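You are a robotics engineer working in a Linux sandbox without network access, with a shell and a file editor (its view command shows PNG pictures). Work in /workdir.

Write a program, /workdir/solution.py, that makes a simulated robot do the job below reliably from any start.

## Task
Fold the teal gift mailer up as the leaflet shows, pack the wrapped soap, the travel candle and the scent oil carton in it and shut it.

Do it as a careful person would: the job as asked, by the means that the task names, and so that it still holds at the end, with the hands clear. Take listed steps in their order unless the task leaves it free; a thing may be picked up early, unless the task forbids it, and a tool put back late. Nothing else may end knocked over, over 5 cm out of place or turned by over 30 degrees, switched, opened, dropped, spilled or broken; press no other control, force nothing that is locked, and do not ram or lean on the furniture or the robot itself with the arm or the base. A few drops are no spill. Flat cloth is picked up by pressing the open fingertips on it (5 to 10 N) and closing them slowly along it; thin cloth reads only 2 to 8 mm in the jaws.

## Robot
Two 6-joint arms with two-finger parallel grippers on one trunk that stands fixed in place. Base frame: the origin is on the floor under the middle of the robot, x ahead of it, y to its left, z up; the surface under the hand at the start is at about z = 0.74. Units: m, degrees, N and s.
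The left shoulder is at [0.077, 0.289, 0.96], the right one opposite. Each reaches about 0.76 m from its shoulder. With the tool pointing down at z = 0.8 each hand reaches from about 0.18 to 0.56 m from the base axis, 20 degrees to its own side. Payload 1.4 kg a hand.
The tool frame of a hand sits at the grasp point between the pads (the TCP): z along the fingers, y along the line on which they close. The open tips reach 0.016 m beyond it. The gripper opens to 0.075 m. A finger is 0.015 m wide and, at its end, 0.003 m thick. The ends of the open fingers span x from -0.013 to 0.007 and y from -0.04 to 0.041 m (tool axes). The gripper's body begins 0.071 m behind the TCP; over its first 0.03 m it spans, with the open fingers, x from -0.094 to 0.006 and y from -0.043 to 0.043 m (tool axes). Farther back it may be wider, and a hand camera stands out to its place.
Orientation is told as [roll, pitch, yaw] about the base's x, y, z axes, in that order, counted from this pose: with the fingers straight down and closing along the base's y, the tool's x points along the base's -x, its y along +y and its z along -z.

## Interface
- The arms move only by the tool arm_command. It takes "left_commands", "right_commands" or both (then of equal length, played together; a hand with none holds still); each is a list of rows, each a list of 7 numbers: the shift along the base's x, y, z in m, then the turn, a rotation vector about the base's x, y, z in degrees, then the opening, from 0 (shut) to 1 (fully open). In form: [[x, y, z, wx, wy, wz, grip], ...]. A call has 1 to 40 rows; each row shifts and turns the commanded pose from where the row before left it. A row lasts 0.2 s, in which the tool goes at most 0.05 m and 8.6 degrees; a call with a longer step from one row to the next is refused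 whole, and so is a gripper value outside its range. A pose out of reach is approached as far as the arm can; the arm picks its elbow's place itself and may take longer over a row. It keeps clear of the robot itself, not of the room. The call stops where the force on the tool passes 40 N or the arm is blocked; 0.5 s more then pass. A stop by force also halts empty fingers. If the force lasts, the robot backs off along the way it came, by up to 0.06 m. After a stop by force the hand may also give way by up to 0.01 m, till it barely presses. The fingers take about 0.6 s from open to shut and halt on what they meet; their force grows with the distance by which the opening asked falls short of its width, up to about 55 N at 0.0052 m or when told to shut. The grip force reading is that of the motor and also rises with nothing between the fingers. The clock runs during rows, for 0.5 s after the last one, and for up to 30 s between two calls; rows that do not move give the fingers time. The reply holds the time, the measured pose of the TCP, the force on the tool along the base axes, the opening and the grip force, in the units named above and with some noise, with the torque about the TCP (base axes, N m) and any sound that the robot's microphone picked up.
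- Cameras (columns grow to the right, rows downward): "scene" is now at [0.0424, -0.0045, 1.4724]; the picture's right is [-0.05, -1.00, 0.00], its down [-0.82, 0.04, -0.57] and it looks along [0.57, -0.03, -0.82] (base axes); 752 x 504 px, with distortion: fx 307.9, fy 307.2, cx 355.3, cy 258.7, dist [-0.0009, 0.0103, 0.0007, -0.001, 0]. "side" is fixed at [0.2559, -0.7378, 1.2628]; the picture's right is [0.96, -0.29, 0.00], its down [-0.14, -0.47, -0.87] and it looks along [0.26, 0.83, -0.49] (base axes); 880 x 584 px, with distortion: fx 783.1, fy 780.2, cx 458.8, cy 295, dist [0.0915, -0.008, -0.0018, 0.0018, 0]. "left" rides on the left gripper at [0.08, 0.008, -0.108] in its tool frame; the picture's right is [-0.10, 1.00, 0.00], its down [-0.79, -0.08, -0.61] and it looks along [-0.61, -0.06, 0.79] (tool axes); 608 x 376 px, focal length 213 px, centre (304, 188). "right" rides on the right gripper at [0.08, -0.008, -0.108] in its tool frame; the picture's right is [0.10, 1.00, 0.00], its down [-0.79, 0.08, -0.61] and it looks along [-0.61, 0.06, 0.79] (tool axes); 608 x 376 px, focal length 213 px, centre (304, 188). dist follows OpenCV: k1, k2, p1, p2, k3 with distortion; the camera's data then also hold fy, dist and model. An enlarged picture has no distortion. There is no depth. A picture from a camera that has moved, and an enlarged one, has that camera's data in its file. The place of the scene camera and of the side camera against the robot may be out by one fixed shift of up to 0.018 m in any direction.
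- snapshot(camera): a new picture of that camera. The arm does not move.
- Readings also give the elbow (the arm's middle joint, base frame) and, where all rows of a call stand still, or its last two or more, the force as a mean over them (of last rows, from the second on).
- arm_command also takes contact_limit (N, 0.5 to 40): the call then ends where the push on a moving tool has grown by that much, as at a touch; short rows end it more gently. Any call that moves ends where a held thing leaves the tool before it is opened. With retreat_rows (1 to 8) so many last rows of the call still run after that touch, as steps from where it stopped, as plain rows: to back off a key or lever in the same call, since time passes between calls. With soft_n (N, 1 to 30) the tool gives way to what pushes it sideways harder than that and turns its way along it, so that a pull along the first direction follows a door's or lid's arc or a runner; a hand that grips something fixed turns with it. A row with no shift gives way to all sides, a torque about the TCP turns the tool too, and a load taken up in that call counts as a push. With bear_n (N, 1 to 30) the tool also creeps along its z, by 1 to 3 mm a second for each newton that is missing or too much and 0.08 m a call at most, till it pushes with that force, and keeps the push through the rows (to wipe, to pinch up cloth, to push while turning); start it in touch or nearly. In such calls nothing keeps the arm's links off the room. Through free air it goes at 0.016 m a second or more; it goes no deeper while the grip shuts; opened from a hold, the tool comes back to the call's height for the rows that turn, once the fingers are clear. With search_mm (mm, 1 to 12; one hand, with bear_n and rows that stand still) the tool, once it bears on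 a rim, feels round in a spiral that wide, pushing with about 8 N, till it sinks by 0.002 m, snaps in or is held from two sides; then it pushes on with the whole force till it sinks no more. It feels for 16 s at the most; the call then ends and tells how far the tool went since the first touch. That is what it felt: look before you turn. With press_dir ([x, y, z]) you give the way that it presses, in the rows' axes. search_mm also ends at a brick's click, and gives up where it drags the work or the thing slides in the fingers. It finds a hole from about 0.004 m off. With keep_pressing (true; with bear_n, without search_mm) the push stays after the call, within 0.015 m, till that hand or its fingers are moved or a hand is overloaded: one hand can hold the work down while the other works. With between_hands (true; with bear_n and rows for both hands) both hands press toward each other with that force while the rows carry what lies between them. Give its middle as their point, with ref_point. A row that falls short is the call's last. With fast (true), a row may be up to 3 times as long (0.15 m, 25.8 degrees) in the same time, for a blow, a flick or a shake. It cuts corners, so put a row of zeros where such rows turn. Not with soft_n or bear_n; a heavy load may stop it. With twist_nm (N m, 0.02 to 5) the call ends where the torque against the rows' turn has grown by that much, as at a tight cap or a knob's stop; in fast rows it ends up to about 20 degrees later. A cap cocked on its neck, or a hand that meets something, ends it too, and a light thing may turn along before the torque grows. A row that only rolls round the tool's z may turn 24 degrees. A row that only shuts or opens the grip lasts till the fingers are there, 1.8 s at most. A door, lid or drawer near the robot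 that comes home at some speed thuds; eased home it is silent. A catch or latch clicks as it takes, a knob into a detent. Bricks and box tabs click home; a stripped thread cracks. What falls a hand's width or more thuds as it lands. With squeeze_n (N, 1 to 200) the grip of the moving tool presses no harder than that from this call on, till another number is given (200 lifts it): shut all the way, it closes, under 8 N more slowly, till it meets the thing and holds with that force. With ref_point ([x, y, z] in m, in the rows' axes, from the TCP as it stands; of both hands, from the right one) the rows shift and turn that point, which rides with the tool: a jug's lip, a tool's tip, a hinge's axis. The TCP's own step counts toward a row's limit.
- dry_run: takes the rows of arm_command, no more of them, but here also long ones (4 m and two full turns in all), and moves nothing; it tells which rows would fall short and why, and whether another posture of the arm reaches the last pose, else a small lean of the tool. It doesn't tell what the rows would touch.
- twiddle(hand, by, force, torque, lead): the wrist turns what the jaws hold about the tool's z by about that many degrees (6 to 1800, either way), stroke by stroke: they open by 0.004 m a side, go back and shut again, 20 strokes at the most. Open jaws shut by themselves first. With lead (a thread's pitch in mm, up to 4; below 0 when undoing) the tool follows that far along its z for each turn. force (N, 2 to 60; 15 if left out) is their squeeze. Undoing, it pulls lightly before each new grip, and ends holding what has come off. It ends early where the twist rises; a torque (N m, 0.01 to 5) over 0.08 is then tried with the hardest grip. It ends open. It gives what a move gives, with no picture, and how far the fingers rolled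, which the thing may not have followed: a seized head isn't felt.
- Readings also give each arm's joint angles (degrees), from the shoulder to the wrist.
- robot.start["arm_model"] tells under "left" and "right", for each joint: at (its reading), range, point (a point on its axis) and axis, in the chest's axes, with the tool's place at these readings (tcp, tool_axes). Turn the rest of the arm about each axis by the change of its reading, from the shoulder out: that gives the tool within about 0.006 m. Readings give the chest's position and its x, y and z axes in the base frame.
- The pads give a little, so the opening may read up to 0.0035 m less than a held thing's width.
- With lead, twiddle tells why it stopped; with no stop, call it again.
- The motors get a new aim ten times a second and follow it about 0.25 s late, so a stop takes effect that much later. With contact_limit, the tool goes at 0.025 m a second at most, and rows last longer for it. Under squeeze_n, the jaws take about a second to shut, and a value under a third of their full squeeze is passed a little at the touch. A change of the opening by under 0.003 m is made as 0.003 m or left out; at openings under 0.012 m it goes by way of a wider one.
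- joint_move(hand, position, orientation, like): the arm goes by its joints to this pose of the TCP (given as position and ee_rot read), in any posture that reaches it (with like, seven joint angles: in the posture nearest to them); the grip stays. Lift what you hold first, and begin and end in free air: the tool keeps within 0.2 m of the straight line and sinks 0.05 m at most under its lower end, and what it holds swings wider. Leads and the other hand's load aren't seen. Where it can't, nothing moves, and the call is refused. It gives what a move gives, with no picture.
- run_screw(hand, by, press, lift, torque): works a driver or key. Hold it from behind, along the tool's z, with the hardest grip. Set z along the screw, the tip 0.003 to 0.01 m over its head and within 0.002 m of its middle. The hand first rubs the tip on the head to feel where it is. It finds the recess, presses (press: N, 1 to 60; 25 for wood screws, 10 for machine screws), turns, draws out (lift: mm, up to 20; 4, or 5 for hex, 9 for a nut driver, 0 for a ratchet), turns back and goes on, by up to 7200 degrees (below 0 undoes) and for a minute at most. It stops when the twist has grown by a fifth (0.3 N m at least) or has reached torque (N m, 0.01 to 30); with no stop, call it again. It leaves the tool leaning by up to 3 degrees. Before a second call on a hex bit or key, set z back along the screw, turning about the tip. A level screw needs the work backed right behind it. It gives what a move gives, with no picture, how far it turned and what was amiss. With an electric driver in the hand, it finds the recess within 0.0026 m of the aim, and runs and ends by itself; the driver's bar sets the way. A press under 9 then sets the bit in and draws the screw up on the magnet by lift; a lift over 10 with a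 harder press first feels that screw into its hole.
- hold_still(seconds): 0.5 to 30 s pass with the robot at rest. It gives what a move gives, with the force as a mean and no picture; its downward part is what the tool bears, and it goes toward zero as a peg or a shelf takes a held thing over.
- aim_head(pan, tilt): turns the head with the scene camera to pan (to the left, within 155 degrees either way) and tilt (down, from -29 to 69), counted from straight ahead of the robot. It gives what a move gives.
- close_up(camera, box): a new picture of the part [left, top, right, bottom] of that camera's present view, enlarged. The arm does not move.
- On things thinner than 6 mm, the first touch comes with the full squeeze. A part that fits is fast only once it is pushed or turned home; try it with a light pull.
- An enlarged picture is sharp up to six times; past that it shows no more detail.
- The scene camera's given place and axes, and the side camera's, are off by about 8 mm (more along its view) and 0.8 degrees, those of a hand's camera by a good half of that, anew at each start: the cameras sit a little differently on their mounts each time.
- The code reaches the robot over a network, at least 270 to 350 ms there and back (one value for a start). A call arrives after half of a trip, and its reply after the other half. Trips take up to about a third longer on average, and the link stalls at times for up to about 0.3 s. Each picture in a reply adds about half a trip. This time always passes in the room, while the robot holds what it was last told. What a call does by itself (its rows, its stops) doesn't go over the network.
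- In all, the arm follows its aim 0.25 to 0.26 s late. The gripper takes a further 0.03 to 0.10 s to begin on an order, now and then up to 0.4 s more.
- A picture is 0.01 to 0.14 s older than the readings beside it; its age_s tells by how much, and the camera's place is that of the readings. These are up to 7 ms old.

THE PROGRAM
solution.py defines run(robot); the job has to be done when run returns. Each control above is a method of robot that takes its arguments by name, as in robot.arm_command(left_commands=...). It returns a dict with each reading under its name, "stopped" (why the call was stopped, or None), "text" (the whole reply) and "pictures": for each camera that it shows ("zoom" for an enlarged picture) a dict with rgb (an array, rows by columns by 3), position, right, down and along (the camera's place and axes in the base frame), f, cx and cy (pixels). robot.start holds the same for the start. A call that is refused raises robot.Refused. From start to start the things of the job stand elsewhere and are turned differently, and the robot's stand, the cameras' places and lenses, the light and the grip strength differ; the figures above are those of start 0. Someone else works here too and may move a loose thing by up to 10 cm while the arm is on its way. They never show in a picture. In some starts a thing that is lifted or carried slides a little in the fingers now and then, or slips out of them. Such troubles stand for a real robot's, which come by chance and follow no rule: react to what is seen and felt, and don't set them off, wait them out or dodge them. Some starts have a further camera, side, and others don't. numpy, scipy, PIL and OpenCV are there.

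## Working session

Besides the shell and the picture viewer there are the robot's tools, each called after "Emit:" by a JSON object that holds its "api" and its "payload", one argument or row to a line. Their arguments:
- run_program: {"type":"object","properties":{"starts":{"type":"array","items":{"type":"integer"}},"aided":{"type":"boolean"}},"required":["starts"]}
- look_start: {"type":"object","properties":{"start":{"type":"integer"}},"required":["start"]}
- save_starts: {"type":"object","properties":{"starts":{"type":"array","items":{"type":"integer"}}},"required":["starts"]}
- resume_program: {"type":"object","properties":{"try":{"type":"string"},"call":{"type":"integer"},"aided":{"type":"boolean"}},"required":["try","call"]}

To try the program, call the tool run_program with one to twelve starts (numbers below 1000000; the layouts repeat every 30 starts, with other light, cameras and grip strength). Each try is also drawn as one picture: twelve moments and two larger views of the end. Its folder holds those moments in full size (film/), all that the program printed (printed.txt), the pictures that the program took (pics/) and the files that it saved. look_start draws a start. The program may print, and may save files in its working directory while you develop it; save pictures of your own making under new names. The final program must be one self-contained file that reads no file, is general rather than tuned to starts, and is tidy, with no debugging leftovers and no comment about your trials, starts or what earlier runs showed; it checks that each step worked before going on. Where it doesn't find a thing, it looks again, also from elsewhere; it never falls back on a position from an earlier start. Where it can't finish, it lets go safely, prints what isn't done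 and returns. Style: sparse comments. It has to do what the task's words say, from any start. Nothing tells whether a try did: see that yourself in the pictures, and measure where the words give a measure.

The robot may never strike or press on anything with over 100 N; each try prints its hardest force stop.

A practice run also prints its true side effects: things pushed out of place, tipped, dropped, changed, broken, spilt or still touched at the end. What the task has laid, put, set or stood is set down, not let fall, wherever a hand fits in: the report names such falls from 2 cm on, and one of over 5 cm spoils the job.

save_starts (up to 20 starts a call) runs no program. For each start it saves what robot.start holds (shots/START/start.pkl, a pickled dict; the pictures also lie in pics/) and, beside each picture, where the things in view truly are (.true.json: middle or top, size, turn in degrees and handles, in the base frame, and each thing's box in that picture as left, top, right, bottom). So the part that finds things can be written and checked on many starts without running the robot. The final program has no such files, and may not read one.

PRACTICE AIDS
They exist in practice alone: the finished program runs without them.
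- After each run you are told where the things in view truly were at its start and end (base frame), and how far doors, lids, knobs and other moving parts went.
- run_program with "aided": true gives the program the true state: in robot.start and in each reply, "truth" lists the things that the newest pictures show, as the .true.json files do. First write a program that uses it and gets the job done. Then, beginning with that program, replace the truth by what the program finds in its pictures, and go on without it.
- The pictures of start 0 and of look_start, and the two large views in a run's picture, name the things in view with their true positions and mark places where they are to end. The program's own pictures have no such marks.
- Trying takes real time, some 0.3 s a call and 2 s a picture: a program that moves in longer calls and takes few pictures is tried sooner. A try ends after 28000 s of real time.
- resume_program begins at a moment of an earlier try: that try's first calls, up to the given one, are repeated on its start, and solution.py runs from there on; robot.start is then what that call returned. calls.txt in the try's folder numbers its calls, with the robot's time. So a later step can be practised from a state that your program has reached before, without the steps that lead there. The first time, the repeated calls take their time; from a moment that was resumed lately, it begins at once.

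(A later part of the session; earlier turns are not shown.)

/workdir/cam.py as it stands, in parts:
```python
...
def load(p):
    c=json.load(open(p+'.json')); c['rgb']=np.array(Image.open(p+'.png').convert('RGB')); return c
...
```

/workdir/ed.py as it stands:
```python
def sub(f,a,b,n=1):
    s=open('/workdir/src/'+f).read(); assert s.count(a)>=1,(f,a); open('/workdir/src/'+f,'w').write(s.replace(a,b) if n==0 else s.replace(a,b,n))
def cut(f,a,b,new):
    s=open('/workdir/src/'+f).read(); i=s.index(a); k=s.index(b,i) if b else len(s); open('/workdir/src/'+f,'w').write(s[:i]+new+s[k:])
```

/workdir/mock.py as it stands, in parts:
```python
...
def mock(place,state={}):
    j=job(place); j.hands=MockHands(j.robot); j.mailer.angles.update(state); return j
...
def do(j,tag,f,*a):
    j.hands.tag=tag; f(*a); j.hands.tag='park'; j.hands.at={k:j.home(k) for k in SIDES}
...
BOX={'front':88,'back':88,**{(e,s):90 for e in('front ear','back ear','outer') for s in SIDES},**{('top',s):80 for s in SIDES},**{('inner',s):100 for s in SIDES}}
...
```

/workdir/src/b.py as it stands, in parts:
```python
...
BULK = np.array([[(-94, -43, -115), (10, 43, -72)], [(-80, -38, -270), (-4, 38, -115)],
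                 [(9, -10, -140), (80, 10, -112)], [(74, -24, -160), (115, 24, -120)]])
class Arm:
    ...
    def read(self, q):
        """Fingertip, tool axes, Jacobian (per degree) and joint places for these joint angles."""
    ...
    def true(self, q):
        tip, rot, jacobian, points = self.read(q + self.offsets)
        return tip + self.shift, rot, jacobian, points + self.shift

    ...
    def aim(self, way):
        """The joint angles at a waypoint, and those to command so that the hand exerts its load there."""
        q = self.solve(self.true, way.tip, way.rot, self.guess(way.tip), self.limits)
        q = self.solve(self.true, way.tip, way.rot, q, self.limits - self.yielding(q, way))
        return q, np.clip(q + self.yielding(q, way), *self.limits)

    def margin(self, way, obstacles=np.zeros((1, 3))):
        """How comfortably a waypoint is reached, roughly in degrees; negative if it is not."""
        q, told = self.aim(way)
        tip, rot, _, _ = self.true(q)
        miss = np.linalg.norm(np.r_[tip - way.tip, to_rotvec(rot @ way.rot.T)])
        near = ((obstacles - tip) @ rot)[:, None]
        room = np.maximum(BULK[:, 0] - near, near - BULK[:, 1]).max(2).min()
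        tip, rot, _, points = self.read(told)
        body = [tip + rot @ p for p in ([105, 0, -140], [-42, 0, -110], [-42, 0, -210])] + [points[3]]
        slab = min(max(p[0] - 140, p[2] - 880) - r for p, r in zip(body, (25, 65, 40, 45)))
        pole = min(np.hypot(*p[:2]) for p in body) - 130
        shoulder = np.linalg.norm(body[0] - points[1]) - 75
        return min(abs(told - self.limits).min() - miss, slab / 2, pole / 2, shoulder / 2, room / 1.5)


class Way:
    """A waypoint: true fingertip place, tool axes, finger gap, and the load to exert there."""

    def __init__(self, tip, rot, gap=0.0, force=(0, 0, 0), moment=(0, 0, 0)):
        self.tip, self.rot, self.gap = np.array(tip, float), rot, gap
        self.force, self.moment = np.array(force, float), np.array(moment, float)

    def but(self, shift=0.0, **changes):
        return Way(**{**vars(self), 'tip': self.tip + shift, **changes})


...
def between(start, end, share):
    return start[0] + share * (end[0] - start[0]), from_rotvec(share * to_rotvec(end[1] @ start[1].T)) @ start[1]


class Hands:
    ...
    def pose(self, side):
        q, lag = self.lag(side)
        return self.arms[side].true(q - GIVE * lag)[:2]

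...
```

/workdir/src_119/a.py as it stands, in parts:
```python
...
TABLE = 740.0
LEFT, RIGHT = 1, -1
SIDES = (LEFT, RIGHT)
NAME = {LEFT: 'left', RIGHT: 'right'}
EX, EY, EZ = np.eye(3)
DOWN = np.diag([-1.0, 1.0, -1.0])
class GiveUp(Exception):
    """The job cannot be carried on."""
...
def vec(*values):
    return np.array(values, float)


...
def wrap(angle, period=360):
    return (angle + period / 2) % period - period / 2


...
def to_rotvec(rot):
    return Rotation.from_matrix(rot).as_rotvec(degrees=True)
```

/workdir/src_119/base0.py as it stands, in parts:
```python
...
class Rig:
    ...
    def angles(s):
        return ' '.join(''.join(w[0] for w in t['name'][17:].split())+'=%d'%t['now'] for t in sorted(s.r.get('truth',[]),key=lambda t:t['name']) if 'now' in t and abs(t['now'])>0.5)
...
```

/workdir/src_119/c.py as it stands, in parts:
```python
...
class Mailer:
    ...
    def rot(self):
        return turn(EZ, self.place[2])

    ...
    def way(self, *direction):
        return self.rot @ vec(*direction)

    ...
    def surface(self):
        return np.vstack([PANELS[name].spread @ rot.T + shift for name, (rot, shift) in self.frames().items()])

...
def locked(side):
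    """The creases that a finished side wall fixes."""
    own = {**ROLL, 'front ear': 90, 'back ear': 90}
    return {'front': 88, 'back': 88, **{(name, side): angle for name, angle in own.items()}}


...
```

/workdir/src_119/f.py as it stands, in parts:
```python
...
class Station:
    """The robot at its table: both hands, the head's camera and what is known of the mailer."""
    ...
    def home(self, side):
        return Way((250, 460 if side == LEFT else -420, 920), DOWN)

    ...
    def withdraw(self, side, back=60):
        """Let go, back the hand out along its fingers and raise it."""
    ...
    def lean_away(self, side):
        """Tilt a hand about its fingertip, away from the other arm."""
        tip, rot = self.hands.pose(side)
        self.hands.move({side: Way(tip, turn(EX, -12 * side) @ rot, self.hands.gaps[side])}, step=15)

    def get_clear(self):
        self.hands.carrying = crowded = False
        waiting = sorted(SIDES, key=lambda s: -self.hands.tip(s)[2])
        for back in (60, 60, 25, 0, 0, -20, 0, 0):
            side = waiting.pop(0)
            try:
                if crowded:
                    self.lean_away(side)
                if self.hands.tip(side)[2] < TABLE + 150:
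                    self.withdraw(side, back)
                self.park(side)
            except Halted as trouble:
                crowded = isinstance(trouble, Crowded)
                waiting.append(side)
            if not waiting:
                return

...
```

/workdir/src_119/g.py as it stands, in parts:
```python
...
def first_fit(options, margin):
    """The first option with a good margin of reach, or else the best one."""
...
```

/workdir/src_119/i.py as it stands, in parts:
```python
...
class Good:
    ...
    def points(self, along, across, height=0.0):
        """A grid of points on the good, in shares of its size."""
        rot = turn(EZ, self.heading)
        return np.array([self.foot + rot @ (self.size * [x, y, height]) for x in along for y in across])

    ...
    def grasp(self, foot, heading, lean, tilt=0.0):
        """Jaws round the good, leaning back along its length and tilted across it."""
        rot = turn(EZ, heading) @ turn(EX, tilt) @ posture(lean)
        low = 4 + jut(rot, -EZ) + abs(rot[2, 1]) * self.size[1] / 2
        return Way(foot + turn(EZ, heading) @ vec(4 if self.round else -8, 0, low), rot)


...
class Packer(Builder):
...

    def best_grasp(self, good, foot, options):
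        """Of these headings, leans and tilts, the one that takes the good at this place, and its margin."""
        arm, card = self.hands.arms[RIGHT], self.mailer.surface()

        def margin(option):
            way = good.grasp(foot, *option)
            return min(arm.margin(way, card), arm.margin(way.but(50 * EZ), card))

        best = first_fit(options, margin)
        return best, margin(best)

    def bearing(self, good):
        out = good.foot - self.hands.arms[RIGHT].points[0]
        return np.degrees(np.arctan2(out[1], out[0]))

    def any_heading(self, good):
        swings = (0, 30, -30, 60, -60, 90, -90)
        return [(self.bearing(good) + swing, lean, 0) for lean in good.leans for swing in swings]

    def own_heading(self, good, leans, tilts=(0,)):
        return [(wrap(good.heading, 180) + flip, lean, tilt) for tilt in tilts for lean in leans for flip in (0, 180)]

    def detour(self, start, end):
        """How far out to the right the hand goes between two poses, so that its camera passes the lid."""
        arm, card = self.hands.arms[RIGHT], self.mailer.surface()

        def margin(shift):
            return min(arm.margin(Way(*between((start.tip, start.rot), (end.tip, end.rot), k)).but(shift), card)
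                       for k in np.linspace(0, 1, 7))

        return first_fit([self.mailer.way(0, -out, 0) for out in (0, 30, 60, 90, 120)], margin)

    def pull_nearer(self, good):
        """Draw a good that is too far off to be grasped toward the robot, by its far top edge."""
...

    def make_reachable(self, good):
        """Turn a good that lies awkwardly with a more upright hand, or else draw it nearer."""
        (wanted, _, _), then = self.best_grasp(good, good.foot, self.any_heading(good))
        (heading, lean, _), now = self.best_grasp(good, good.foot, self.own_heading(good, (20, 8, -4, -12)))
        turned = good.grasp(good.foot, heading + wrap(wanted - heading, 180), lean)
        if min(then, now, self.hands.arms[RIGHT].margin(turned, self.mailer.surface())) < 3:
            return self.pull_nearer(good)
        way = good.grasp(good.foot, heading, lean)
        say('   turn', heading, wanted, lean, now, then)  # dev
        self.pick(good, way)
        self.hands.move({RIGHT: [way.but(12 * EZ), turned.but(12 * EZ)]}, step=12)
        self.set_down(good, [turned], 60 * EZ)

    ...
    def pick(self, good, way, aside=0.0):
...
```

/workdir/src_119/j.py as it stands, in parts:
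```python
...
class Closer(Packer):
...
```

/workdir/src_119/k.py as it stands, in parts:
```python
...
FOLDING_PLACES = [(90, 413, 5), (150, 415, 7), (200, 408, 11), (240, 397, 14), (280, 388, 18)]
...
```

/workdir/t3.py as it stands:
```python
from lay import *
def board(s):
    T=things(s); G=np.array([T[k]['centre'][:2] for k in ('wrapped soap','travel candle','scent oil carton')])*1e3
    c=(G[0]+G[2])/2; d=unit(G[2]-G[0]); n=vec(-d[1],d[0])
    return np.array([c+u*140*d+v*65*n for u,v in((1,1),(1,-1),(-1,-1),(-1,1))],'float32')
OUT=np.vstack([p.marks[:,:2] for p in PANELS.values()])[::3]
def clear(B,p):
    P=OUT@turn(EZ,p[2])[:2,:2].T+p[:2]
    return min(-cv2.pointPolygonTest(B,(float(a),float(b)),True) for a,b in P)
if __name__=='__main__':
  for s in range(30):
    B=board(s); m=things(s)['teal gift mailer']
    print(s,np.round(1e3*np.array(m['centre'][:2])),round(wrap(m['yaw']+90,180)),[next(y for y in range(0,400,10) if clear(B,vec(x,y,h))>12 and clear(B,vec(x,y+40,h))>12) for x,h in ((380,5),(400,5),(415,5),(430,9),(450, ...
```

```bash
cd /workdir && cat mock.py; diff -r src src_119 && echo src-is-119; nproc; time python3 t17.py > plan_old.txt; cat plan_old.txt
```

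```text
from off import *
class MockHands(Hands):
    g=8.8
    def __init__(s,robot): super().__init__(robot); s.log=[]; s.at={k:Way((250,k*440,920),DOWN) for k in SIDES}; s.tag=''
    def move(s,paths,step=35,rest=0,**o):
        paths={k:p if isinstance(p,list) else [p] for k,p in paths.items()}
        for i in range(max(map(len,paths.values()))):
            for k,p in paths.items():
                s.at[k]=p[min(i,len(p)-1)]; s.gaps[k]=s.at[k].gap
            for k in paths: s.log.append((s.tag,k,s.at[k],s.at[-k]))
    def pose(s,k): return s.at[k].tip,s.at[k].rot
    def gap(s,k): return s.g
    def trim(s,k): pass
    def stiffness(s,k): return np.eye(3)*1e-3
    def tip(s,k): return s.at[k].tip+1e-3
    def force(s,k): return np.zeros(3)
import off
off.VERBOSE[0]=0; off.say=lambda *a:None; off.Station.confirm=lambda j:None
def mock(place,state={}):
    j=job(place); j.hands=MockHands(j.robot); j.mailer.angles.update(state); return j
def worst(j):
    out={}
    for i,(tag,k,w,_) in enumerate(j.hands.log):
        g=j.hands.arms[k].margin(w)
        if g<out.get(tag,(99,))[0]: out[tag]=(g,k,j.mailer.local(w.tip).round().astype(int).tolist())
    return out
def do(j,tag,f,*a):
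    j.hands.tag=tag; f(*a); j.hands.tag='park'; j.hands.at={k:j.home(k) for k in SIDES}
def make_box(j):
    m=j.mailer
    m.angles['front']=8; do(j,'pryF',j.pry_front); m.angles['front']=22
    do(j,'raise',j.raise_back); do(j,'front',j.fold_front); do(j,'back',j.fold_back)
    do(j,'earR',j.fold_ears,RIGHT,80); do(j,'earL',j.fold_ears,LEFT,80); do(j,'square',j.square_walls)
    for s in (RIGHT,LEFT): do(j,'pry'+NAME[s][0],j.pry_side,s); do(j,'roll'+NAME[s][0],j.roll_side,s)
BOX={'front':88,'back':88,**{(e,s):90 for e in('front ear','back ear','outer') for s in SIDES},**{('top',s):80 for s in SIDES},**{('inner',s):100 for s in SIDES}}
def shut(j):
    for s in SIDES: do(j,'wing'+NAME[s][0],j.fold_wing,s)
    do(j,'tuck',j.fold_tuck); do(j,'close',j.tuck_in)
src-is-119
2
0 [412 148   6] [412  52   0] | [ -27 -215] ok21 | [  62 -206] ok21 | [-110 -234] ok21
1 [412  92   6] [412  36   0] | [  75 -263] ok21 | [ -15 -262] ok21 | [ 160 -253] ok13
2 [396 180  10] [404 108   2] | [ 123 -199] ok21 | [  61 -266] ok21 | [ 172 -130] pull150/21 ok7
3 [412 124   6] [412  36   0] | [   1 -234] ok21 | [ -89 -246] ok17 | [  83 -212] ok21
4 [404 220  12] [420 132   2] | [  72 -283] ok21 | [  53 -194] ok13 | [ 100 -363] ok21
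5 [412 204  12] [420 116   2] | [   6 -295] ok21 | [ -22 -380] ok21 | [  23 -211] ok21
6 [404 260  18] [420 196   4] | [ -56 -293] ok21 | [-101 -371] ok11 | [ -23 -214] ok21
7 [412 108   6] [412  36   0] | [  74 -235] ok21 | [ 142 -176] pull110/21 ok14 | [  18 -299] ok21
8 [428 140   6] [436  68   0] | [ 171 -176] ok21 | [  88 -210] ok7 | [ 246 -134] pull150/-2 ok15
9 [412  92   6] [412  36   0] | [ -11 -345] ok21 | [ -97 -318] ok21 | [  73 -360] ok21
10 [420 116   6] [412  36   0] | [ -39 -288] ok18 | [ -13 -374] ok21 | [ -73 -210] ok6
11 [412 196  10] [420 108   2] | [   2 -215] ok21 | [  91 -203] ok15 | [ -80 -237] ok21
12 [420 236  12] [428 156   2] | [ 143 -263] ok21 | [  94 -187] ok17 | [ 199 -327] ok21
13 [412  92   6] [412  36   0] | [ 148 -288] ok21 | [ 234 -260] pull50/18 ok10 | [  71 -324] ok11
14 [396 236  12] [420 148   2] | [ -55 -281] ok21 | [  14 -224] ok13 | [-115 -342] ok21
15 [412  92   6] [412  36   0] | [ 177 -284] ok21 | [  87 -284] ok18 | [ 261 -274] pull110/8 ok15
16 [436 124   8] [420  84   2] | [-126 -266] ok12 | [-158 -350] turn80,-12/15 ok17 | [-106 -183] turn58,8/16 ok10
17 [428 180   8] [436  92   2] | [  66 -212] ok21 | [ -22 -218] ok21 | [ 151 -197] ok12
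18 [420 116   6] [420  44   0] | [ 157 -224] ok21 | [  67 -227] ok21 | [ 241 -211] pull90/7 ok8
19 [404 204  12] [412 100   2] | [  25 -200] ok16 | [ 114 -205] ok21 | [ -60 -207] ok21
20 [436 124   6] [436  44   0] | [  62 -212] ok21 | [ 150 -195] pull70/9 ok10 | [ -19 -239] ok21
21 [412 180  10] [420  84   2] | [ -14 -215] ok21 | [-104 -203] ok21 | [  70 -214] ok21
22 [412  92   6] [412  36   0] | [  33 -333] ok21 | [ -29 -268] ok21 | [  99 -387] ok21
23 [412 156   8] [412  60   0] | [ -38 -212] ok21 | [  52 -211] ok21 | [-122 -225] ok21
24 [412 212  12] [420 116   2] | [  -7 -295] ok21 | [ -56 -371] ok21 | [  30 -220] ok19
25 [396 212  10] [404 132   2] | [ 149 -260] ok21 | [ 117 -176] ok17 | [ 187 -336] ok21
26 [412  92   6] [412  36   0] | [-132 -341] ok14 | [-133 -431] turn-58,-12/16 ok6 | [-142 -256] turn84,-12/12 ok19
27 [404 188  10] [420 108   2] | [ 143 -184] ok21 | [  59 -215] ok10 | [ 220 -144] pull130/12 ok4
28 [412  92   6] [412  36   0] | [ 122 -280] ok21 | [  59 -344] ok21 | [ 174 -212] pull70/20 ok12
29 [412 164   8] [412  68   0] | [ 156 -213] ok21 | [ 245 -228] pull70/15 ok4 | [  71 -210] ok21
real	0m21.524s
user	0m24.406s
sys	0m0.736s
```

```bash
cd /workdir && cat > t41.py <<'E'
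from mock import *
import off,sys
from multiprocessing import Pool
off.Station.picture_of=lambda *a,**k:None; off.Closer.flap_outside=lambda j:False
def one(p):
    j=mock(p); m=j.mailer
    def d(tag,f,*a,g=8.8):
        j.hands.g=g
        try: do(j,tag,f,*a)
        except Exception as e: j.hands.log.append((tag+'!'+type(e).__name__,1,j.home(1),None)); j.hands.at={k:j.home(k) for k in SIDES}
    if p[3:]==():
        for s in SIDES: d('pry'+NAME[s][0],j.pry_side,s)
        m.angles['front']=8; d('pryF',j.pry_front); m.angles['front']=22
        d('raise',j.raise_back,g=2.6); m.angles['back']=40; d('front',j.fold_front); d('back',j.fold_back)
        for s in (RIGHT,LEFT):
            d('ear'+NAME[s][0],j.fold_ears,s)
            if s==RIGHT: m.angles.update(front=76,back=76); d('square',j.square_walls)
            d('roll'+NAME[s][0],j.roll_side,s); m.angles.update(locked(s)); d('seat'+NAME[s][0],j.seat_side,s)
        if p[1]<201:
            d('tuck',j.fold_tuck,g=2.6)
            for s in SIDES: d('wing'+NAME[s][0],j.fold_wing,s)
            d('lid',j.crease_lid); d('close',j.tuck_in)
    out={}
    for tag,k,w,_ in j.hands.log:
        a=j.hands.arms[k]; tip,rot=a.read(a.aim(w)[1])[:2]
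        P=np.array([(105,0,-140,25),(105,28*k,-140,25),(-42,-25,-110,65),(-42,25,-110,65),(-42,0,-210,40)]); X=tip+P[:,:3]@rot.T
        out.setdefault(tag,[]).append(np.r_[w.tip,to_rotvec(w.rot@DOWN.T),(np.maximum(X[:,0]-140,X[:,2]-880)-P[:,3]).min()])
    return out
PS=[(x+dx,y,h) for y,x,h in FOLDING_PLACES for dx in (-10,4)]+[(405,36,0),(424,150,3)]
if __name__=='__main__':
    with Pool(2) as P: R=P.map(one,PS)
    pickle.dump(R,open(sys.argv[1],'wb'))
    old=pickle.load(open('mock_old.pkl','rb'))
    for p,r,o in zip(PS,R,old):
        print(p,{t:int(min(x[-1] for x in v)) for t,v in r.items() if min(x[-1] for x in v)<20 or '!' in t},'CHANGED',[t for t in r if len(r[t])!=len(o.get(t,[])) or abs(np.array(r[t])-o[t]).max()>.1])
E
time python3 t41.py mock_old.pkl
python3 - <<'E'
from ed import *
sub('b.py','''    def margin(self, way, obs''','''    def shelf_room(self, tip, rot):
        """How far the camera, the gripper and the wrist keep from the shelf that the arms stand on."""
        balls = np.array([(105, 0, -140, 25), (105, 28 * self.side, -140, 25), (-42, -25, -110, 65),
                          (-42, 25, -110, 65), (-42, 0, -210, 40)])
        x, _, z = (tip + balls[:, :3] @ rot.T).T
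        return (np.maximum(x - 140, z - 880) - balls[:, 3]).min()

    def margin(self, way, obs''')
sub('b.py','''        slab = min(max(p[0] - 140, p[2] - 880) - r for p, r in zip(body, (25, 65, 40, 45)))
''','''        shelf = min(self.shelf_room(tip, rot), max(points[3][0] - 185, points[3][2] - 925))
''')
sub('b.py','slab / 2','shelf / 2')
E
python3 t41.py mock_new.pkl; python3 t17.py > plan_new.txt; diff plan_old.txt plan_new.txt
```

```text
(403, 90, 5) {'pryl!Halted': 86, 'pryr!Halted': 86, 'pryF!Halted': 86, 'front': 10, 'rollr': 16, 'seatr': 17, 'tuck': 19, 'tuck!KeyError': 86, 'wingr': -5, 'lid!KeyError': 86, 'close!KeyError': 86} CHANGED []
(417, 90, 5) {'pryl!Halted': 86, 'pryr!Halted': 86, 'pryF!Halted': 86, 'tuck!KeyError': 86, 'wingr': 7, 'lid!KeyError': 86, 'close!KeyError': 86} CHANGED []
(405, 150, 7) {'pryl!Halted': 86, 'pryr!Halted': 86, 'pryF!Halted': 86, 'front': 11, 'rollr': 15, 'seatr': 18, 'seatl': 19, 'tuck!KeyError': 86, 'wingr': -11, 'lid!KeyError': 86, 'close!KeyError': 86} CHANGED []
(419, 150, 7) {'pryl!Halted': 86, 'pryr!Halted': 86, 'pryF!Halted': 86, 'tuck!KeyError': 86, 'wingr': 1, 'lid!KeyError': 86, 'close!KeyError': 86} CHANGED []
(398, 200, 11) {'pryl!Halted': 86, 'pryr!Halted': 86, 'pryF!Halted': 86, 'front': 17, 'rollr': 10, 'seatr': 14, 'earl': 2, 'rolll': 9, 'seatl': 5, 'tuck!KeyError': 86, 'wingr': -26, 'lid!KeyError': 86, 'close!KeyError': 86} CHANGED []
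(412, 200, 11) {'pryl!Halted': 86, 'pryr!Halted': 86, 'pryF!Halted': 86, 'rollr': 15, 'seatr': 19, 'earl': 16, 'seatl': 18, 'tuck!KeyError': 86, 'wingr': -12, 'lid!KeyError': 86, 'close!KeyError': 86} CHANGED []
(387, 240, 14) {'pryl!Halted': 86, 'pryr!Halted': 86, 'pryF!Halted': 86, 'front': 14, 'rollr': 4, 'seatr': 9, 'earl': -22, 'rolll': -5, 'seatl': -9} CHANGED []
(401, 240, 14) {'pryl!Halted': 86, 'pryr!Halted': 86, 'pryF!Halted': 86, 'rollr': 9, 'seatr': 14, 'earl': -8, 'rolll': 7, 'seatl': 4} CHANGED []
(378, 280, 18) {'pryl': 6, 'pryl!Halted': 86, 'pryr!Halted': 86, 'pryF!Halted': 86, 'front': 5, 'rollr': -7, 'seatr': -3, 'earl': -49, 'rolll': -18, 'seatl': -22} CHANGED []
(392, 280, 18) {'pryl': 18, 'pryl!Halted': 86, 'pryr!Halted': 86, 'pryF!Halted': 86, 'front': 19, 'rollr': 5, 'seatr': 8, 'earl': -35, 'rolll': -5, 'seatl': -8} CHANGED []
(405, 36, 0) {'pryl!Halted': 86, 'pryr!Halted': 86, 'pryF!Halted': 86, 'front': 14, 'tuck!KeyError': 86, 'wingr': 6, 'lid!KeyError': 86, 'close!KeyError': 86} CHANGED []
(424, 150, 3) {'pryl!Halted': 86, 'pryr!Halted': 86, 'pryF!Halted': 86, 'tuck!KeyError': 86, 'wingr': 12, 'lid!KeyError': 86, 'close!KeyError': 86} CHANGED []
(403, 90, 5) {'pryl!Halted': 86, 'pryr!Halted': 86, 'pryF!Halted': 86, 'front': 17, 'rollr': 16, 'seatr': 17, 'tuck': 19, 'tuck!KeyError': 86, 'wingr': -5, 'lid!KeyError': 86, 'close!KeyError': 86} CHANGED ['front', 'square']
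(417, 90, 5) {'pryl!Halted': 86, 'pryr!Halted': 86, 'pryF!Halted': 86, 'tuck!KeyError': 86, 'wingr': 7, 'lid!KeyError': 86, 'close!KeyError': 86} CHANGED []
(405, 150, 7) {'pryl!Halted': 86, 'pryr!Halted': 86, 'pryF!Halted': 86, 'front': 18, 'rollr': 15, 'seatr': 18, 'seatl': 19, 'tuck!KeyError': 86, 'wingr': -11, 'lid!KeyError': 86, 'close!KeyError': 86} CHANGED ['front', 'square']
(419, 150, 7) {'pryl!Halted': 86, 'pryr!Halted': 86, 'pryF!Halted': 86, 'tuck!KeyError': 86, 'wingr': 1, 'lid!KeyError': 86, 'close!KeyError': 86} CHANGED []
(398, 200, 11) {'pryl!Halted': 86, 'pryr!Halted': 86, 'pryF!Halted': 86, 'front': 17, 'rollr': 14, 'seatr': 14, 'earl': 2, 'rolll': 9, 'seatl': 5, 'tuck!KeyError': 86, 'wingr': -26, 'lid!KeyError': 86, 'close!KeyError': 86} CHANGED ['rollr']
(412, 200, 11) {'pryl!Halted': 86, 'pryr!Halted': 86, 'pryF!Halted': 86, 'rollr': 15, 'seatr': 19, 'earl': 16, 'seatl': 18, 'tuck!KeyError': 86, 'wingr': -12, 'lid!KeyError': 86, 'close!KeyError': 86} CHANGED []
(387, 240, 14) {'pryl!Halted': 86, 'pryr!Halted': 86, 'pryF!Halted': 86, 'front': 14, 'rollr': 4, 'seatr': 9, 'earl': -22, 'rolll': -5, 'seatl': -9} CHANGED []
(401, 240, 14) {'pryl!Halted': 86, 'pryr!Halted': 86, 'pryF!Halted': 86, 'rollr': 14, 'seatr': 14, 'earl': -8, 'rolll': 7, 'seatl': 4} CHANGED ['rollr']
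(378, 280, 18) {'pryl!Halted': 86, 'pryr!Halted': 86, 'pryF!Halted': 86, 'front': 5, 'rollr': -7, 'seatr': -3, 'earl': -49, 'rolll': -18, 'seatl': -22} CHANGED ['pryl']
(392, 280, 18) {'pryl': 18, 'pryl!Halted': 86, 'pryr!Halted': 86, 'pryF!Halted': 86, 'front': 19, 'rollr': 5, 'seatr': 8, 'earl': -35, 'rolll': -5, 'seatl': -8} CHANGED []
(405, 36, 0) {'pryl!Halted': 86, 'pryr!Halted': 86, 'pryF!Halted': 86, 'front': 14, 'tuck!KeyError': 86, 'wingr': 6, 'lid!KeyError': 86, 'close!KeyError': 86} CHANGED []
(424, 150, 3) {'pryl!Halted': 86, 'pryr!Halted': 86, 'pryF!Halted': 86, 'tuck!KeyError': 86, 'wingr': 12, 'lid!KeyError': 86, 'close!KeyError': 86} CHANGED []
7c7
< 6 [404 260  18] [420 196   4] | [ -56 -293] ok21 | [-101 -371] ok11 | [ -23 -214] ok21
---
> 6 [404 260  18] [420 196   4] | [ -56 -293] ok21 | [-101 -371] ok7 | [ -23 -214] ok21
15c15
< 14 [396 236  12] [420 148   2] | [ -55 -281] ok21 | [  14 -224] ok13 | [-115 -342] ok21
---
> 14 [396 236  12] [420 148   2] | [ -55 -281] ok21 | [  14 -224] ok13 | [-115 -342] ok13
17c17
< 16 [436 124   8] [420  84   2] | [-126 -266] ok12 | [-158 -350] turn80,-12/15 ok17 | [-106 -183] turn58,8/16 ok10
---
> 16 [436 124   8] [420  84   2] | [-126 -266] ok12 | [-158 -350] turn80,-12/12 ok17 | [-106 -183] turn58,8/11 ok10
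27c27
< 26 [412  92   6] [412  36   0] | [-132 -341] ok14 | [-133 -431] turn-58,-12/16 ok6 | [-142 -256] turn84,-12/12 ok19
---
> 26 [412  92   6] [412  36   0] | [-132 -341] ok14 | [-133 -431] turn-88,-12/16 ok21 | [-142 -256] turn84,-12/11 ok18
real	0m17.734s
user	0m20.650s
sys	0m0.157s
```

```bash
cd /workdir && python3 - <<'E'
from ed import *
sub('b.py','''        balls = np.array([(105, 0, -140, 25), (105, 28 * self.side, -140, 25), (-42, -25, -110, 65),
                          (-42, 25, -110, 65), (-42, 0, -210, 40)])
''','''        balls = vec((105, 0, -140, 25), (105, 28 * self.side, -140, 25), (-42, 0, -110, 65), (-42, 0, -210, 40))
''')
E
grep -n -A3 "^def vec" src/a.py; python3 t41.py mock_new.pkl | sed 's/{.*}//'; python3 t17.py > plan_new.txt; diff plan_old.txt plan_new.txt | grep '^>'
cat > solution.py <<'E'
def run(robot):
    print([l for l in robot.start['text'].splitlines() if not l.startswith(('left','chest','head'))])
    robot.snapshot(camera='side')
    raise SystemExit('inspection only')
E
```

```text
36:def vec(*values):
37-    return np.array(values, float)
38-
39-
(403, 90, 5)  CHANGED []
(417, 90, 5)  CHANGED []
(405, 150, 7)  CHANGED []
(419, 150, 7)  CHANGED []
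(398, 200, 11)  CHANGED ['rollr']
(412, 200, 11)  CHANGED []
(387, 240, 14)  CHANGED []
(401, 240, 14)  CHANGED ['rollr']
(378, 280, 18)  CHANGED ['pryl']
(392, 280, 18)  CHANGED []
(405, 36, 0)  CHANGED []
(424, 150, 3)  CHANGED []
> 6 [404 260  18] [420 196   4] | [ -56 -293] ok21 | [-101 -371] ok7 | [ -23 -214] ok21
> 14 [396 236  12] [420 148   2] | [ -55 -281] ok21 | [  14 -224] ok13 | [-115 -342] ok13
> 16 [436 124   8] [420  84   2] | [-126 -266] ok12 | [-158 -350] turn80,-12/12 ok17 | [-106 -183] turn58,8/11 ok10
> 26 [412  92   6] [412  36   0] | [-132 -341] ok14 | [-133 -431] turn-88,-12/16 ok21 | [-142 -256] turn84,-12/11 ok19
```

Emit:
{"api": "resume_program", "payload": {
  "try": "119_start296",
  "call": 383
}}

```text
start 296: the program crashed; ended at 896 s after 1 calls; force stops 0; side effects: none; picture: runs/125_start296/film.png
truly, at the start (base frame, m): teal gift mailer middle [0.334, 0.128, 0.741], turned -126.0 degrees; wrapped soap middle [0.279, -0.395, 0.759], turned 5.0 degrees; teal gift mailer inside top [0.337, 0.126, 0.743], turned -126.0 degrees; travel candle middle [0.28, -0.305, 0.761], turned 2.0 degrees; scent oil carton middle [0.27, -0.22, 0.761], turned -3.0 degrees; teal gift mailer right outer wall middle [0.263, 0.03, 0.741], turned to -0.0 degrees (shut 90.0, open 0.0); teal gift mailer right wall top middle [0.245, 0.005, 0.741], turned to 0.0 degrees (shut 90.0, open 0.0); teal gift mailer right inner wall middle [0.227, -0.019, 0.741], turned to 0.0 degrees (shut 90.0, open 0.0); teal gift mailer right back ear middle [0.332, -0.011, 0.741], turned to 0.0 degrees (shut 90.0, open 0.0); gift goods board middle [0.276, -0.305, 0.744], turned 2.0 degrees; teal gift mailer right front ear middle [0.202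, 0.083, 0.741], turned to -0.0 degrees (shut 90.0, open 0.0); teal gift mailer back wall middle [0.4, 0.081, 0.741], turned to -0.0 degrees (shut 90.0, open 0.0); teal gift mailer right lid wing middle [0.406, -0.049, 0.741], turned to 0.0 degrees (shut 90.0, open 0.0); teal gift mailer front wall middle [0.268, 0.176, 0.741], turned to 0.0 degrees (shut 90.0, open 0.0); teal gift mailer lid middle [0.465, 0.034, 0.741], turned to -0.0 degrees (shut 90.0, open 0.0); teal gift mailer left outer wall middle [0.405, 0.226, 0.741], turned to -0.0 degrees (shut 90.0, open 0.0)
truly, at the end (base frame, m): teal gift mailer middle [0.416, 0.082, 0.741], turned -88.0 degrees; wrapped soap middle [0.281, -0.381, 0.759], turned -50.0 degrees; teal gift mailer inside top [0.42, 0.082, 0.743], turned -88.0 degrees; travel candle middle [0.427, 0.096, 0.755], turned -53.0 degrees; scent oil carton middle [0.411, 0.14, 0.755], turned 6.0 degrees; teal gift mailer right wall top middle [0.42, -0.008, 0.796], turned to 93.3 degrees (shut 90.0, open 0.0); teal gift mailer right front ear middle [0.389, -0.009, 0.768], turned to 89.5 degrees (shut 90.0, open 0.0); teal gift mailer right outer wall middle [0.42, -0.012, 0.769], turned to 89.5 degrees (shut 90.0, open 0.0); teal gift mailer right inner wall middle [0.42, -0.004, 0.769], turned to 86.0 degrees (shut 90.0, open 0.0); teal gift mailer right lid wing middle [0.476, -0.018, 0.85], turned to 0.0 degrees (shut 90.0, open 0.0); teal gift mailer front wall middle [0.362, 0.08, 0.769], turned to 89.4 degrees (shut 90.0, open 0.0); teal gift mailer lid middle [0.472, 0.084, 0.849], turned to -0.7 degrees (shut 90.0, open 0.0); teal gift mailer tuck flap middle [0.473, 0.084, 0.925], turned to -0.0 degrees (shut 90.0, open 0.0);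 teal gift mailer back wall middle [0.47, 0.084, 0.769], turned to 89.5 degrees (shut 90.0, open 0.0); gift goods board middle [0.276, -0.305, 0.744], turned 2.0 degrees; teal gift mailer left wall top middle [0.412, 0.172, 0.796], turned to 91.3 degrees (shut 90.0, open 0.0)
truly, parts that move: teal gift mailer right outer wall turns from 90 (shut) to 0 (open) degrees: -0 at the start, -0 to 89.5 on the way, 89.5 at the end; teal gift mailer right wall top turns from 90 (shut) to 0 (open) degrees: 0 at the start, 0 to 93.3 on the way, 93.3 at the end; teal gift mailer right inner wall turns from 90 (shut) to 0 (open) degrees: 0 at the start, 0 to 86 on the way, 86 at the end; teal gift mailer right back ear turns from 90 (shut) to 0 (open) degrees: 0 at the start, 0 to 0 on the way, 0 at the end; teal gift mailer right front ear turns from 90 (shut) to 0 (open) degrees: -0 at the start, -0 to 89.5 on the way, 89.5 at the end; teal gift mailer back wall turns from 90 (shut) to 0 (open) degrees: -0 at the start, -0 to 89.5 on the way, 89.5 at the end; teal gift mailer right lid wing turns from 90 (shut) to 0 (open) degrees: 0 at the start, 0 to 0 on the way, 0 at the end; teal gift mailer front wall turns from 90 (shut) to 0 (open) degrees: 0 at the start, 0 to 89.4 on the way, 89.4 at the end
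['3.46 times; it has an f, cx and cy of its own']
inspection only
```

```bash
cd /workdir && cp keep_final.py solution.py; grep -n -B1 -A22 "def hold_base\|def roll_side" src/h.py | grep -v '# dev$' | cut -c1-150 | head -70; python3 - <<'E'
import pickle,numpy as np
np.set_printoptions(suppress=True,precision=0,linewidth=200)
o,n=[pickle.load(open(f'/workdir/mock_{k}.pkl','rb')) for k in('old','new')]
for i,t in ((4,'rollr'),(7,'rollr'),(8,'pryl')):
    a,b=np.array(o[i][t]),np.array(n[i][t]); k=np.where(abs(a-b).max(1)>.1)[0]; print(t,k); print(a[k[len(k)//2]],b[k[len(k)//2]])
E
```

```text
199-
200:    def hold_base(self, side, wider=0):
201-        """Bear on the base, with the hand leaning between the front wall and the lid."""
202-        m, out = self.mailer, 40 if self.mailer.stands(side) else 56
203-        spots = [(m.at(75 * sin(back) / cos(back) - 46, out * side, CARD),
204-                  m.rot @ posture(back, (aside + wider) * side))
205-                 for back, aside in ((23, 15), (19, 17), (15, 20), (32, 20))]
206-        self.press({side: self.easiest(side, spots, lambda spot: [pressing(*spot, 18)])}, 18)
207-
208-    def shear_home(self, side, lean, squeeze, level=21, bear=16):
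209-        """With the jaws astride a rolled wall: reach down, pinch it, drive the tabs into their slots and let go."""
210-        m, hands, down, self.untouched = self.mailer, self.hands, 1.0, False
211-        for _ in range(7):
212-            hands.move({side: self.astride(side, lean, 32, level, down)}, step=6, rest=1)
214-            high = m.local(hands.tip(side))[2] - level
215-            if -5 < high < 4:
216-                break
217-            down = down + min(0.25 * high, 2) if high > 0 else min(down, 1) + 0.15 * high
218-        hands.move({side: [self.astride(side, lean, gap, level, 1) for gap in (28, 24, 20, 16)]}, step=6)
219-        hands.move({side: self.astride(side, lean, 9, level, 1).but(gap=0)}, squeeze_n=squeeze, rest=5)
220-        along, _, height = m.local(hands.tip(side))
222-        if not 6 < hands.gap(side) < 14:
--
301-
302:    def roll_side(self, side):
303-        m, lean = self.mailer, self.wall_lean(side)
304-        self.attend(side)
305-        self.hold_base(-side)
306-        if m.angles['wing', side] > (2 if m.stands(-side) else 25):
307-            self.flatten_wing(side)
308-        if m.angles['top', side] + m.angles['inner', side] < 65:
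309-            self.roll_over(side, lean)
310-            self.hands.move({side: self.astride(side, lean, 36, 44, 2, 8)}, step=5)
312-            self.hands.move({side: self.astride(side, lean, 33, 33, 2, 1)}, step=5)
313-            self.shear_home(side, lean, 36)
314-        else:
315-            # The tabs of a curled wall start further from their slots, which takes a higher and harder pinch.
316-            self.roll_again(side, lean)
317-            self.shear_home(side, lean, 55, 37, 24)
318-
319-    def seat_side(self, side):
320-        """Another go at the tabs of a wall that stands but is not all the way down."""
321-        lean = self.wall_lean(side)
322-        self.attend(side)
323-        self.travel(side, self.astride(side, lean, 32, 80, 0, 10), height=110)
324-        self.hands.move({side: self.astride(side, lean, 32, 30, 0, 10)}, step=12)
rollr [ 1  2  3  4  5  6  7  8 52]
[368. 251. 753. -14. -20.   8.  52.] [362. 250. 752. -18. -17.   8.  52.]
rollr [ 1  2  3  4  5  6  7  8 52]
[368. 289. 753. -14. -21.  11.  51.] [362. 288. 752. -17. -17.  11.  50.]
pryl [1 2 3 4 5 6 7 8 9]
[322. 453. 748.  -1.  -8.  18.  29.] [322. 453. 747.  -3.   3.  18.  53.]
```

```bash
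cd /workdir && python3 - <<'E'
from ed import *
cut('b.py','    def shelf_room','\n\nclass Way','''    def shelf_room(self, tip, rot):
        """How far the camera, the gripper and the wrist keep from the shelf that the arms stand on."""
        balls = vec((105, 0, -140, 25), (105, 28 * self.side, -140, 25), (-42, 0, -110, 65), (-42, 0, -210, 40))
        x, _, z = (tip + balls[:, :3] @ rot.T).T
        return (np.maximum(x - 140, z - 880) - balls[:, 3]).min()

    def margin(self, way, obstacles=np.zeros((1, 3))):
        """How comfortably a waypoint is reached, roughly in degrees; negative if it is not."""
        q, told = self.aim(way)
        tip, rot, _, _ = self.true(q)
        miss = np.linalg.norm(np.r_[tip - way.tip, to_rotvec(rot @ way.rot.T)])
        near = ((obstacles - tip) @ rot)[:, None]
        room = np.maximum(BULK[:, 0] - near, near - BULK[:, 1]).max(2).min()
        shelf = self.shelf_room(tip, rot) + 8
        tip, rot, _, points = self.read(told)
        body = [tip + rot @ p for p in ([105, 0, -140], [-42, 0, -110], [-42, 0, -210])] + [points[3]]
        shelf = min(shelf, self.shelf_room(tip, rot), max(points[3][0] - 185, points[3][2] - 925))
        pole = min(np.hypot(*p[:2]) for p in body) - 130
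        shoulder = np.linalg.norm(body[0] - points[1]) - 75
        return min(abs(told - self.limits).min() - miss, shelf / 2, pole / 2, shoulder / 2, room / 1.5)
''')
sub('f.py','''                if self.hands.tip(side)[2] < TABLE + 150:
                    self.withdraw(side, back)
''','''                tip, rot = self.hands.pose(side)
                if self.hands.arms[side].shelf_room(tip - back * rot[:, 2], rot) < -5:
                    back = min(back, 0)
                if tip[2] < TABLE + 150:
                    self.withdraw(side, back)
''')
E
cat > t42.py <<'E'
from mock import *
import off,sys
from multiprocessing import Pool
CK=sorted(glob.glob('/workdir/runs/1[01][0567]_start*/ck_end.pkl'))
def one(a):
    x,y,seed=a; rng=np.random.default_rng(seed); j=mock((416,rng.uniform(40,110),2),BOX); m=j.mailer
    arm=j.hands.arms[RIGHT]; c=pickle.load(open(CK[seed%len(CK)],'rb'))['arms'][RIGHT]; arm.offsets,arm.shift=c['offsets'],c['shift']; card=m.surface(); out=''
    for g in j.goods:
        g.foot=vec(x,y,749); g.heading=rng.uniform(-15,15) if seed%2 else rng.uniform(-90,90); out+=' |'
        j.hands.g=g.size[1]; g.shows_in=lambda v:True; j.hand_view=lambda s:None; off.dev_hand=lambda *a:None
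        for n in range(3):
            said=[]; off.say=lambda *a:said.append(a); j.hands.log.clear()
            do(j,'pack',j.pack,g); ws=[x[2] for x in j.hands.log]
            w=min(arm.shelf_room(*between((p.tip,p.rot),(q.tip,q.rot),k)) for p,q in zip(ws,ws[1:]) for k in (0,.25,.5,.75))
            p=[a for a in said if a[0].strip() in('pull','turn')]
            if not p: out+=f'ok{w:.0f}'; break
            p=p[0]
            if 'pull' in p[0]: out+=f'PULL'; break
            else: out+=f't{w:.0f} '; g.heading=p[2]
    return out
if __name__=='__main__':
    with Pool(2) as P:
        n=0
        for x in (240,255,270,285,305,330):
            for y in (-120,-220,-310,-400):
                print(x,y,'   '.join(P.map(one,[(x,y,n+k) for k in range(4)]))); n+=4
E
time python3 t42.py
```

```text
240 -120  |ok16 |ok39 |ok32    |ok16 |t8 ok20 |t8 ok24    |ok16 |t18 ok20 |ok43    |ok16 |t8 ok20 |t8 ok24
240 -220  |ok16 |ok31 |ok42    |ok16 |t8 ok29 |PULL    |ok16 |PULL |PULL    |ok16 |t8 ok29 |PULL
240 -310  |PULL |PULL |t12 ok18    |PULL |t8 ok22 |t8 ok18    |PULL |t8 ok22 |t16 ok18    |PULL |t8 ok22 |PULL
240 -400  |ok19 |t8 ok15 |t8 ok11    |ok19 |t8 ok15 |t8 ok11    |ok19 |t9 ok15 |ok30    |ok19 |t8 ok15 |t8 ok11
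255 -120  |ok17 |ok47 |t13 ok29    |ok17 |t8 ok26 |t8 ok29    |ok17 |ok63 |ok50    |ok17 |t8 ok26 |t8 ok29
255 -220  |ok20 |ok50 |t9 ok33    |ok20 |t9 ok33 |t8 ok33    |ok20 |ok47 |t18 ok33    |ok20 |t8 ok33 |t8 ok33
255 -310  |ok-0 |t11 ok26 |t8 ok22    |ok-0 |t8 ok26 |t8 ok22    |ok-0 |ok13 |t9 ok22    |ok-0 |t8 ok26 |t8 ok22
255 -400  |ok19 |t38 ok21 |ok15    |ok19 |t8 ok21 |t8 ok17    |ok19 |ok7 |t12 ok17    |ok19 |t9 ok21 |t8 ok17
270 -120  |ok17 |PULL |t49 ok33    |ok17 |t4 ok31 |t20 ok33    |ok17 |ok63 |t13 ok33    |ok17 |t5 ok31 |t5 ok33
270 -220  |ok28 |ok32 |t19 ok33    |ok28 |t19 ok33 |t24 ok33    |ok28 |t26 ok33 |t11 ok33    |ok28 |t20 ok33 |t21 ok33
270 -310  |ok15 |ok33 |ok19    |ok15 |t20 ok13 |t25 ok13    |ok15 |ok25 |t21 ok13    |ok15 |t19 ok13 |t25 ok13
270 -400  |ok19 |t19 ok27 |ok32    |ok19 |t24 ok27 |t24 ok23    |ok19 |t9 ok27 |t9 ok23    |ok19 |t20 ok27 |t19 ok23
285 -120  |ok17 |t17 ok34 |t12 ok34    |ok17 |t16 ok34 |t17 ok34    |ok17 |t18 ok34 |ok50    |ok17 |t14 ok34 |t14 ok34
285 -220  |ok13 |t17 ok10 |ok53    |ok13 |t15 ok10 |t20 ok10    |ok13 |ok54 |t20 ok10    |ok13 |t14 ok10 |t14 ok10
285 -310  |ok17 |ok48 |t20 ok27    |ok17 |t19 ok25 |t15 ok27    |ok17 |PULL |ok3    |ok17 |t14 ok25 |t15 ok27
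285 -400  |ok21 |ok30 |ok36    |ok21 |t15 ok33 |t18 ok30    |ok21 |ok12 |t22 ok30    |ok21 |t14 ok33 |t15 ok30
305 -120  |ok6 |ok58 |PULL    |ok6 |t7 ok34 |t6 ok34    |ok6 |ok58 |t18 ok34    |ok6 |t9 ok34 |t6 ok34
305 -220  |ok18 |ok-0 |t19 ok26    |ok18 |t11 ok26 |t10 ok26    |ok18 |t7 ok26 |ok56    |ok18 |t10 ok26 |t9 ok26
305 -310  |ok17 |ok6 |ok29    |ok17 |t6 ok34 |t13 ok34    |ok17 |ok1 |ok-1    |ok17 |t9 ok34 |t9 ok34
305 -400  |ok16 |ok3 |ok9    |ok16 |t6 ok14 |t7 ok13    |ok16 |t6 ok14 |ok34    |ok16 |t8 ok14 |t6 ok13
330 -120  |ok17 |ok62 |ok4    |ok17 |ok1 |t11 ok23    |ok17 |ok32 |ok63    |ok17 |t11 ok23 |t8 ok23
330 -220  |ok6 |ok33 |ok53    |ok6 |t10 ok34 |t10 ok34    |ok6 |ok6 |ok2    |ok6 |t8 ok34 |t10 ok34
330 -310  |ok17 |ok24 |ok24    |ok17 |t12 ok15 |t8 ok15    |ok17 |t11 ok15 |t8 ok15    |ok17 |ok-1 |t8 ok15
330 -400  |ok19 |ok5 |ok7    |ok19 |t9 ok31 |t9 ok29    |ok19 |ok33 |ok46    |ok19 |t8 ok31 |t9 ok29
real	0m56.064s
user	1m0.221s
sys	0m0.448s
```

```bash
cd /workdir && python3 - <<'E'
from ed import *
cut('i.py','    def best_grasp','    def bearing','''    def grasp_margin(self, way):
        arm, card = self.hands.arms[RIGHT], self.mailer.surface()
        return min(arm.margin(way, card), arm.margin(way.but(50 * EZ), card))

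    def best_grasp(self, good, foot, options):
        """Of these headings, leans and tilts, the one that takes the good at this place, and its margin."""
        best = first_fit(options, lambda option: self.grasp_margin(good.grasp(foot, *option)))
        return best, self.grasp_margin(good.grasp(foot, *best))

''')
sub('i.py','swings = (0, 30, -30, 60, -60, 90, -90)','swings = (0, 30, -30, 60, -60, 90, -90, 75, -75)')
sub('i.py','''"""How far out to the right the hand goes between two poses, so that its camera passes the lid."""''','''"""How far out the hand goes between two poses, so that its camera passes the lid and the shelf."""''')
sub('i.py','''        return first_fit([self.mailer.way(0, -out, 0) for out in (0, 30, 60, 90, 120)], margin)''','''        return first_fit([self.mailer.way(ahead, -out, 0) for ahead in (0, 30) for out in range(0, 150, 30)], margin)''')
cut('i.py','    def make_reachable','        self.pick(good, way)\n','''    def make_reachable(self, good):
        """Turn a good that lies awkwardly with a more upright hand, or else draw it nearer."""
        (wanted, _, _), then = self.best_grasp(good, good.foot, self.any_heading(good))
        turns = [[good.grasp(good.foot, heading + swing, lean) for swing in (0, wrap(wanted - heading, 180))]
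                 for heading, lean, _ in self.own_heading(good, (20, 8, -4, -12))]
        way, turned = first_fit(turns, lambda ways: min(map(self.grasp_margin, ways)))
        if min(then, self.grasp_margin(way), self.grasp_margin(turned)) < 3:
            if np.linalg.norm((good.foot - self.hands.arms[RIGHT].points[0])[:2]) < 350:
                raise GiveUp(f'the {good.name} cannot be grasped where it lies')
            return self.pull_nearer(good)
        say('   turn', good.heading, wanted, round(np.degrees(np.arccos(-way.rot[2, 2]))), then)  # dev
''')
E
grep -n -A12 "def surface" src/c.py; time python3 t42.py | sed 's/ |/|/g' | cut -c1-130;  python3 t17.py > plan_new.txt; diff plan_old.txt plan_new.txt | grep '^>'
```

```text
107:    def surface(self):
108-        return np.vstack([PANELS[name].spread @ rot.T + shift for name, (rot, shift) in self.frames().items()])
109-
110-    def exposed(self):
111-        """The panels whose edges are not covered by others."""
112-        covered = [(ear, s) for s in SIDES if self.stands(s) for ear in ('front ear', 'back ear')]
113-        return [name for name in PANELS if name not in covered + ['base'] * bool(self.angles['front'] > 60)]
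114-
115-    def rolled(self, side):
116-        """The angle of a side's inner wall against the table."""
117-        return sum(self.angles[name, side] for name in ROLL)
118-
119-    def stands(self, side):
240 -120 |ok16|ok39|ok32   |ok16|t8 ok20|t8 ok24   |ok16|t18 ok20|ok43   |ok16|t8 ok20|t8 ok24
> 6 [404 260  18] [420 196   4] | [ -56 -293] ok21 | [-101 -371] ok7 | [ -23 -214] ok21
> 14 [396 236  12] [420 148   2] | [ -55 -281] ok21 | [  14 -224] ok13 | [-115 -342] ok13
> 16 [436 124   8] [420  84   2] | [-126 -266] ok12 | [-158 -350] turn80,12/12 ok17 | [-106 -183] turn58,8/11 ok10
> 26 [412  92   6] [412  36   0] | [-132 -341] ok14 | [-133 -431] turn-88,12/16 ok21 | [-142 -256] turn84,12/11 ok19multiprocessing.pool.RemoteTraceback: 
"""
Traceback (most recent call last):
  File "/workdir/t42.py", line 13, in one
    do(j,'pack',j.pack,g); ws=[x[2] for x in j.hands.log]
    ~~^^^^^^^^^^^^^^^^^^^
  File "/workdir/mock.py", line 28, in do
    j.hands.tag=tag; f(*a); j.hands.tag='park'; j.hands.at={k:j.home(k) for k in SIDES}
                     ~^^^^
  File "<string>", line 207, in pack
  File "<string>", line 164, in make_reachable
off.GiveUp: the wrapped soap cannot be grasped where it lies
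"""

The above exception was the direct cause of the following exception:

Traceback (most recent call last):
  File "/workdir/t42.py", line 26, in <module>
    print(x,y,'   '.join(P.map(one,[(x,y,n+k) for k in range(4)]))); n+=4
                         ~~~~~^^^^^^^^^^^^^^^^^^^^^^^^^^^^^^^^^^^
off.GiveUp: the wrapped soap cannot be grasped where it lies

real	0m6.032s
user	0m5.346s
sys	0m0.128s
```

```bash
cd /workdir && python3 - <<'E'
s=open('t42.py').read()
s=s.replace("            do(j,'pack',j.pack,g); ws=","            try: do(j,'pack',j.pack,g)\n            except GiveUp: out+='GIVEUP'; break\n            ws=")
open('t42.py','w').write(s)
E
time python3 t42.py | sed 's/ |/|/g' > o42.txt; grep -c . o42.txt; grep "GIVEUP\|PULL\|ok-\|t-\|ok[0-3]\b" o42.txt
```

```text
24
240 -220 |ok16|ok31|ok42   |ok16|t8 ok29|GIVEUP   |ok16|GIVEUP|GIVEUP   |ok16|t8 ok29|GIVEUP
240 -310 |ok14|GIVEUP|t12 ok17   |ok14|t8 ok15|t8 ok17   |ok14|t8 ok15|t16 ok17   |ok14|t8 ok15|GIVEUP
285 -310 |ok17|ok48|t20 ok27   |ok17|t19 ok25|t15 ok27   |ok17|t29 ok25|ok3   |ok17|t14 ok25|t15 ok27
305 -220 |ok18|ok-0|t19 ok26   |ok18|t11 ok26|t10 ok26   |ok18|t7 ok26|ok56   |ok18|t10 ok26|t9 ok26
305 -310 |ok17|ok6|ok29   |ok17|t6 ok34|t13 ok34   |ok17|ok1|ok-1   |ok17|t9 ok34|t9 ok34
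305 -400 |ok16|ok3|ok9   |ok16|t6 ok14|t7 ok13   |ok16|t6 ok14|ok34   |ok16|t8 ok14|t6 ok13
330 -120 |ok17|ok62|ok4   |ok17|ok1|t11 ok23   |ok17|ok32|ok63   |ok17|t11 ok23|t8 ok23
330 -220 |ok6|ok33|ok53   |ok6|t10 ok34|t10 ok34   |ok6|ok6|ok2   |ok6|t8 ok34|t10 ok34
330 -310 |ok17|ok24|ok24   |ok17|t12 ok15|t8 ok15   |ok17|t11 ok15|t8 ok15   |ok17|ok-1|t8 ok15
real	0m56.915s
user	1m0.933s
sys	0m0.404s
```

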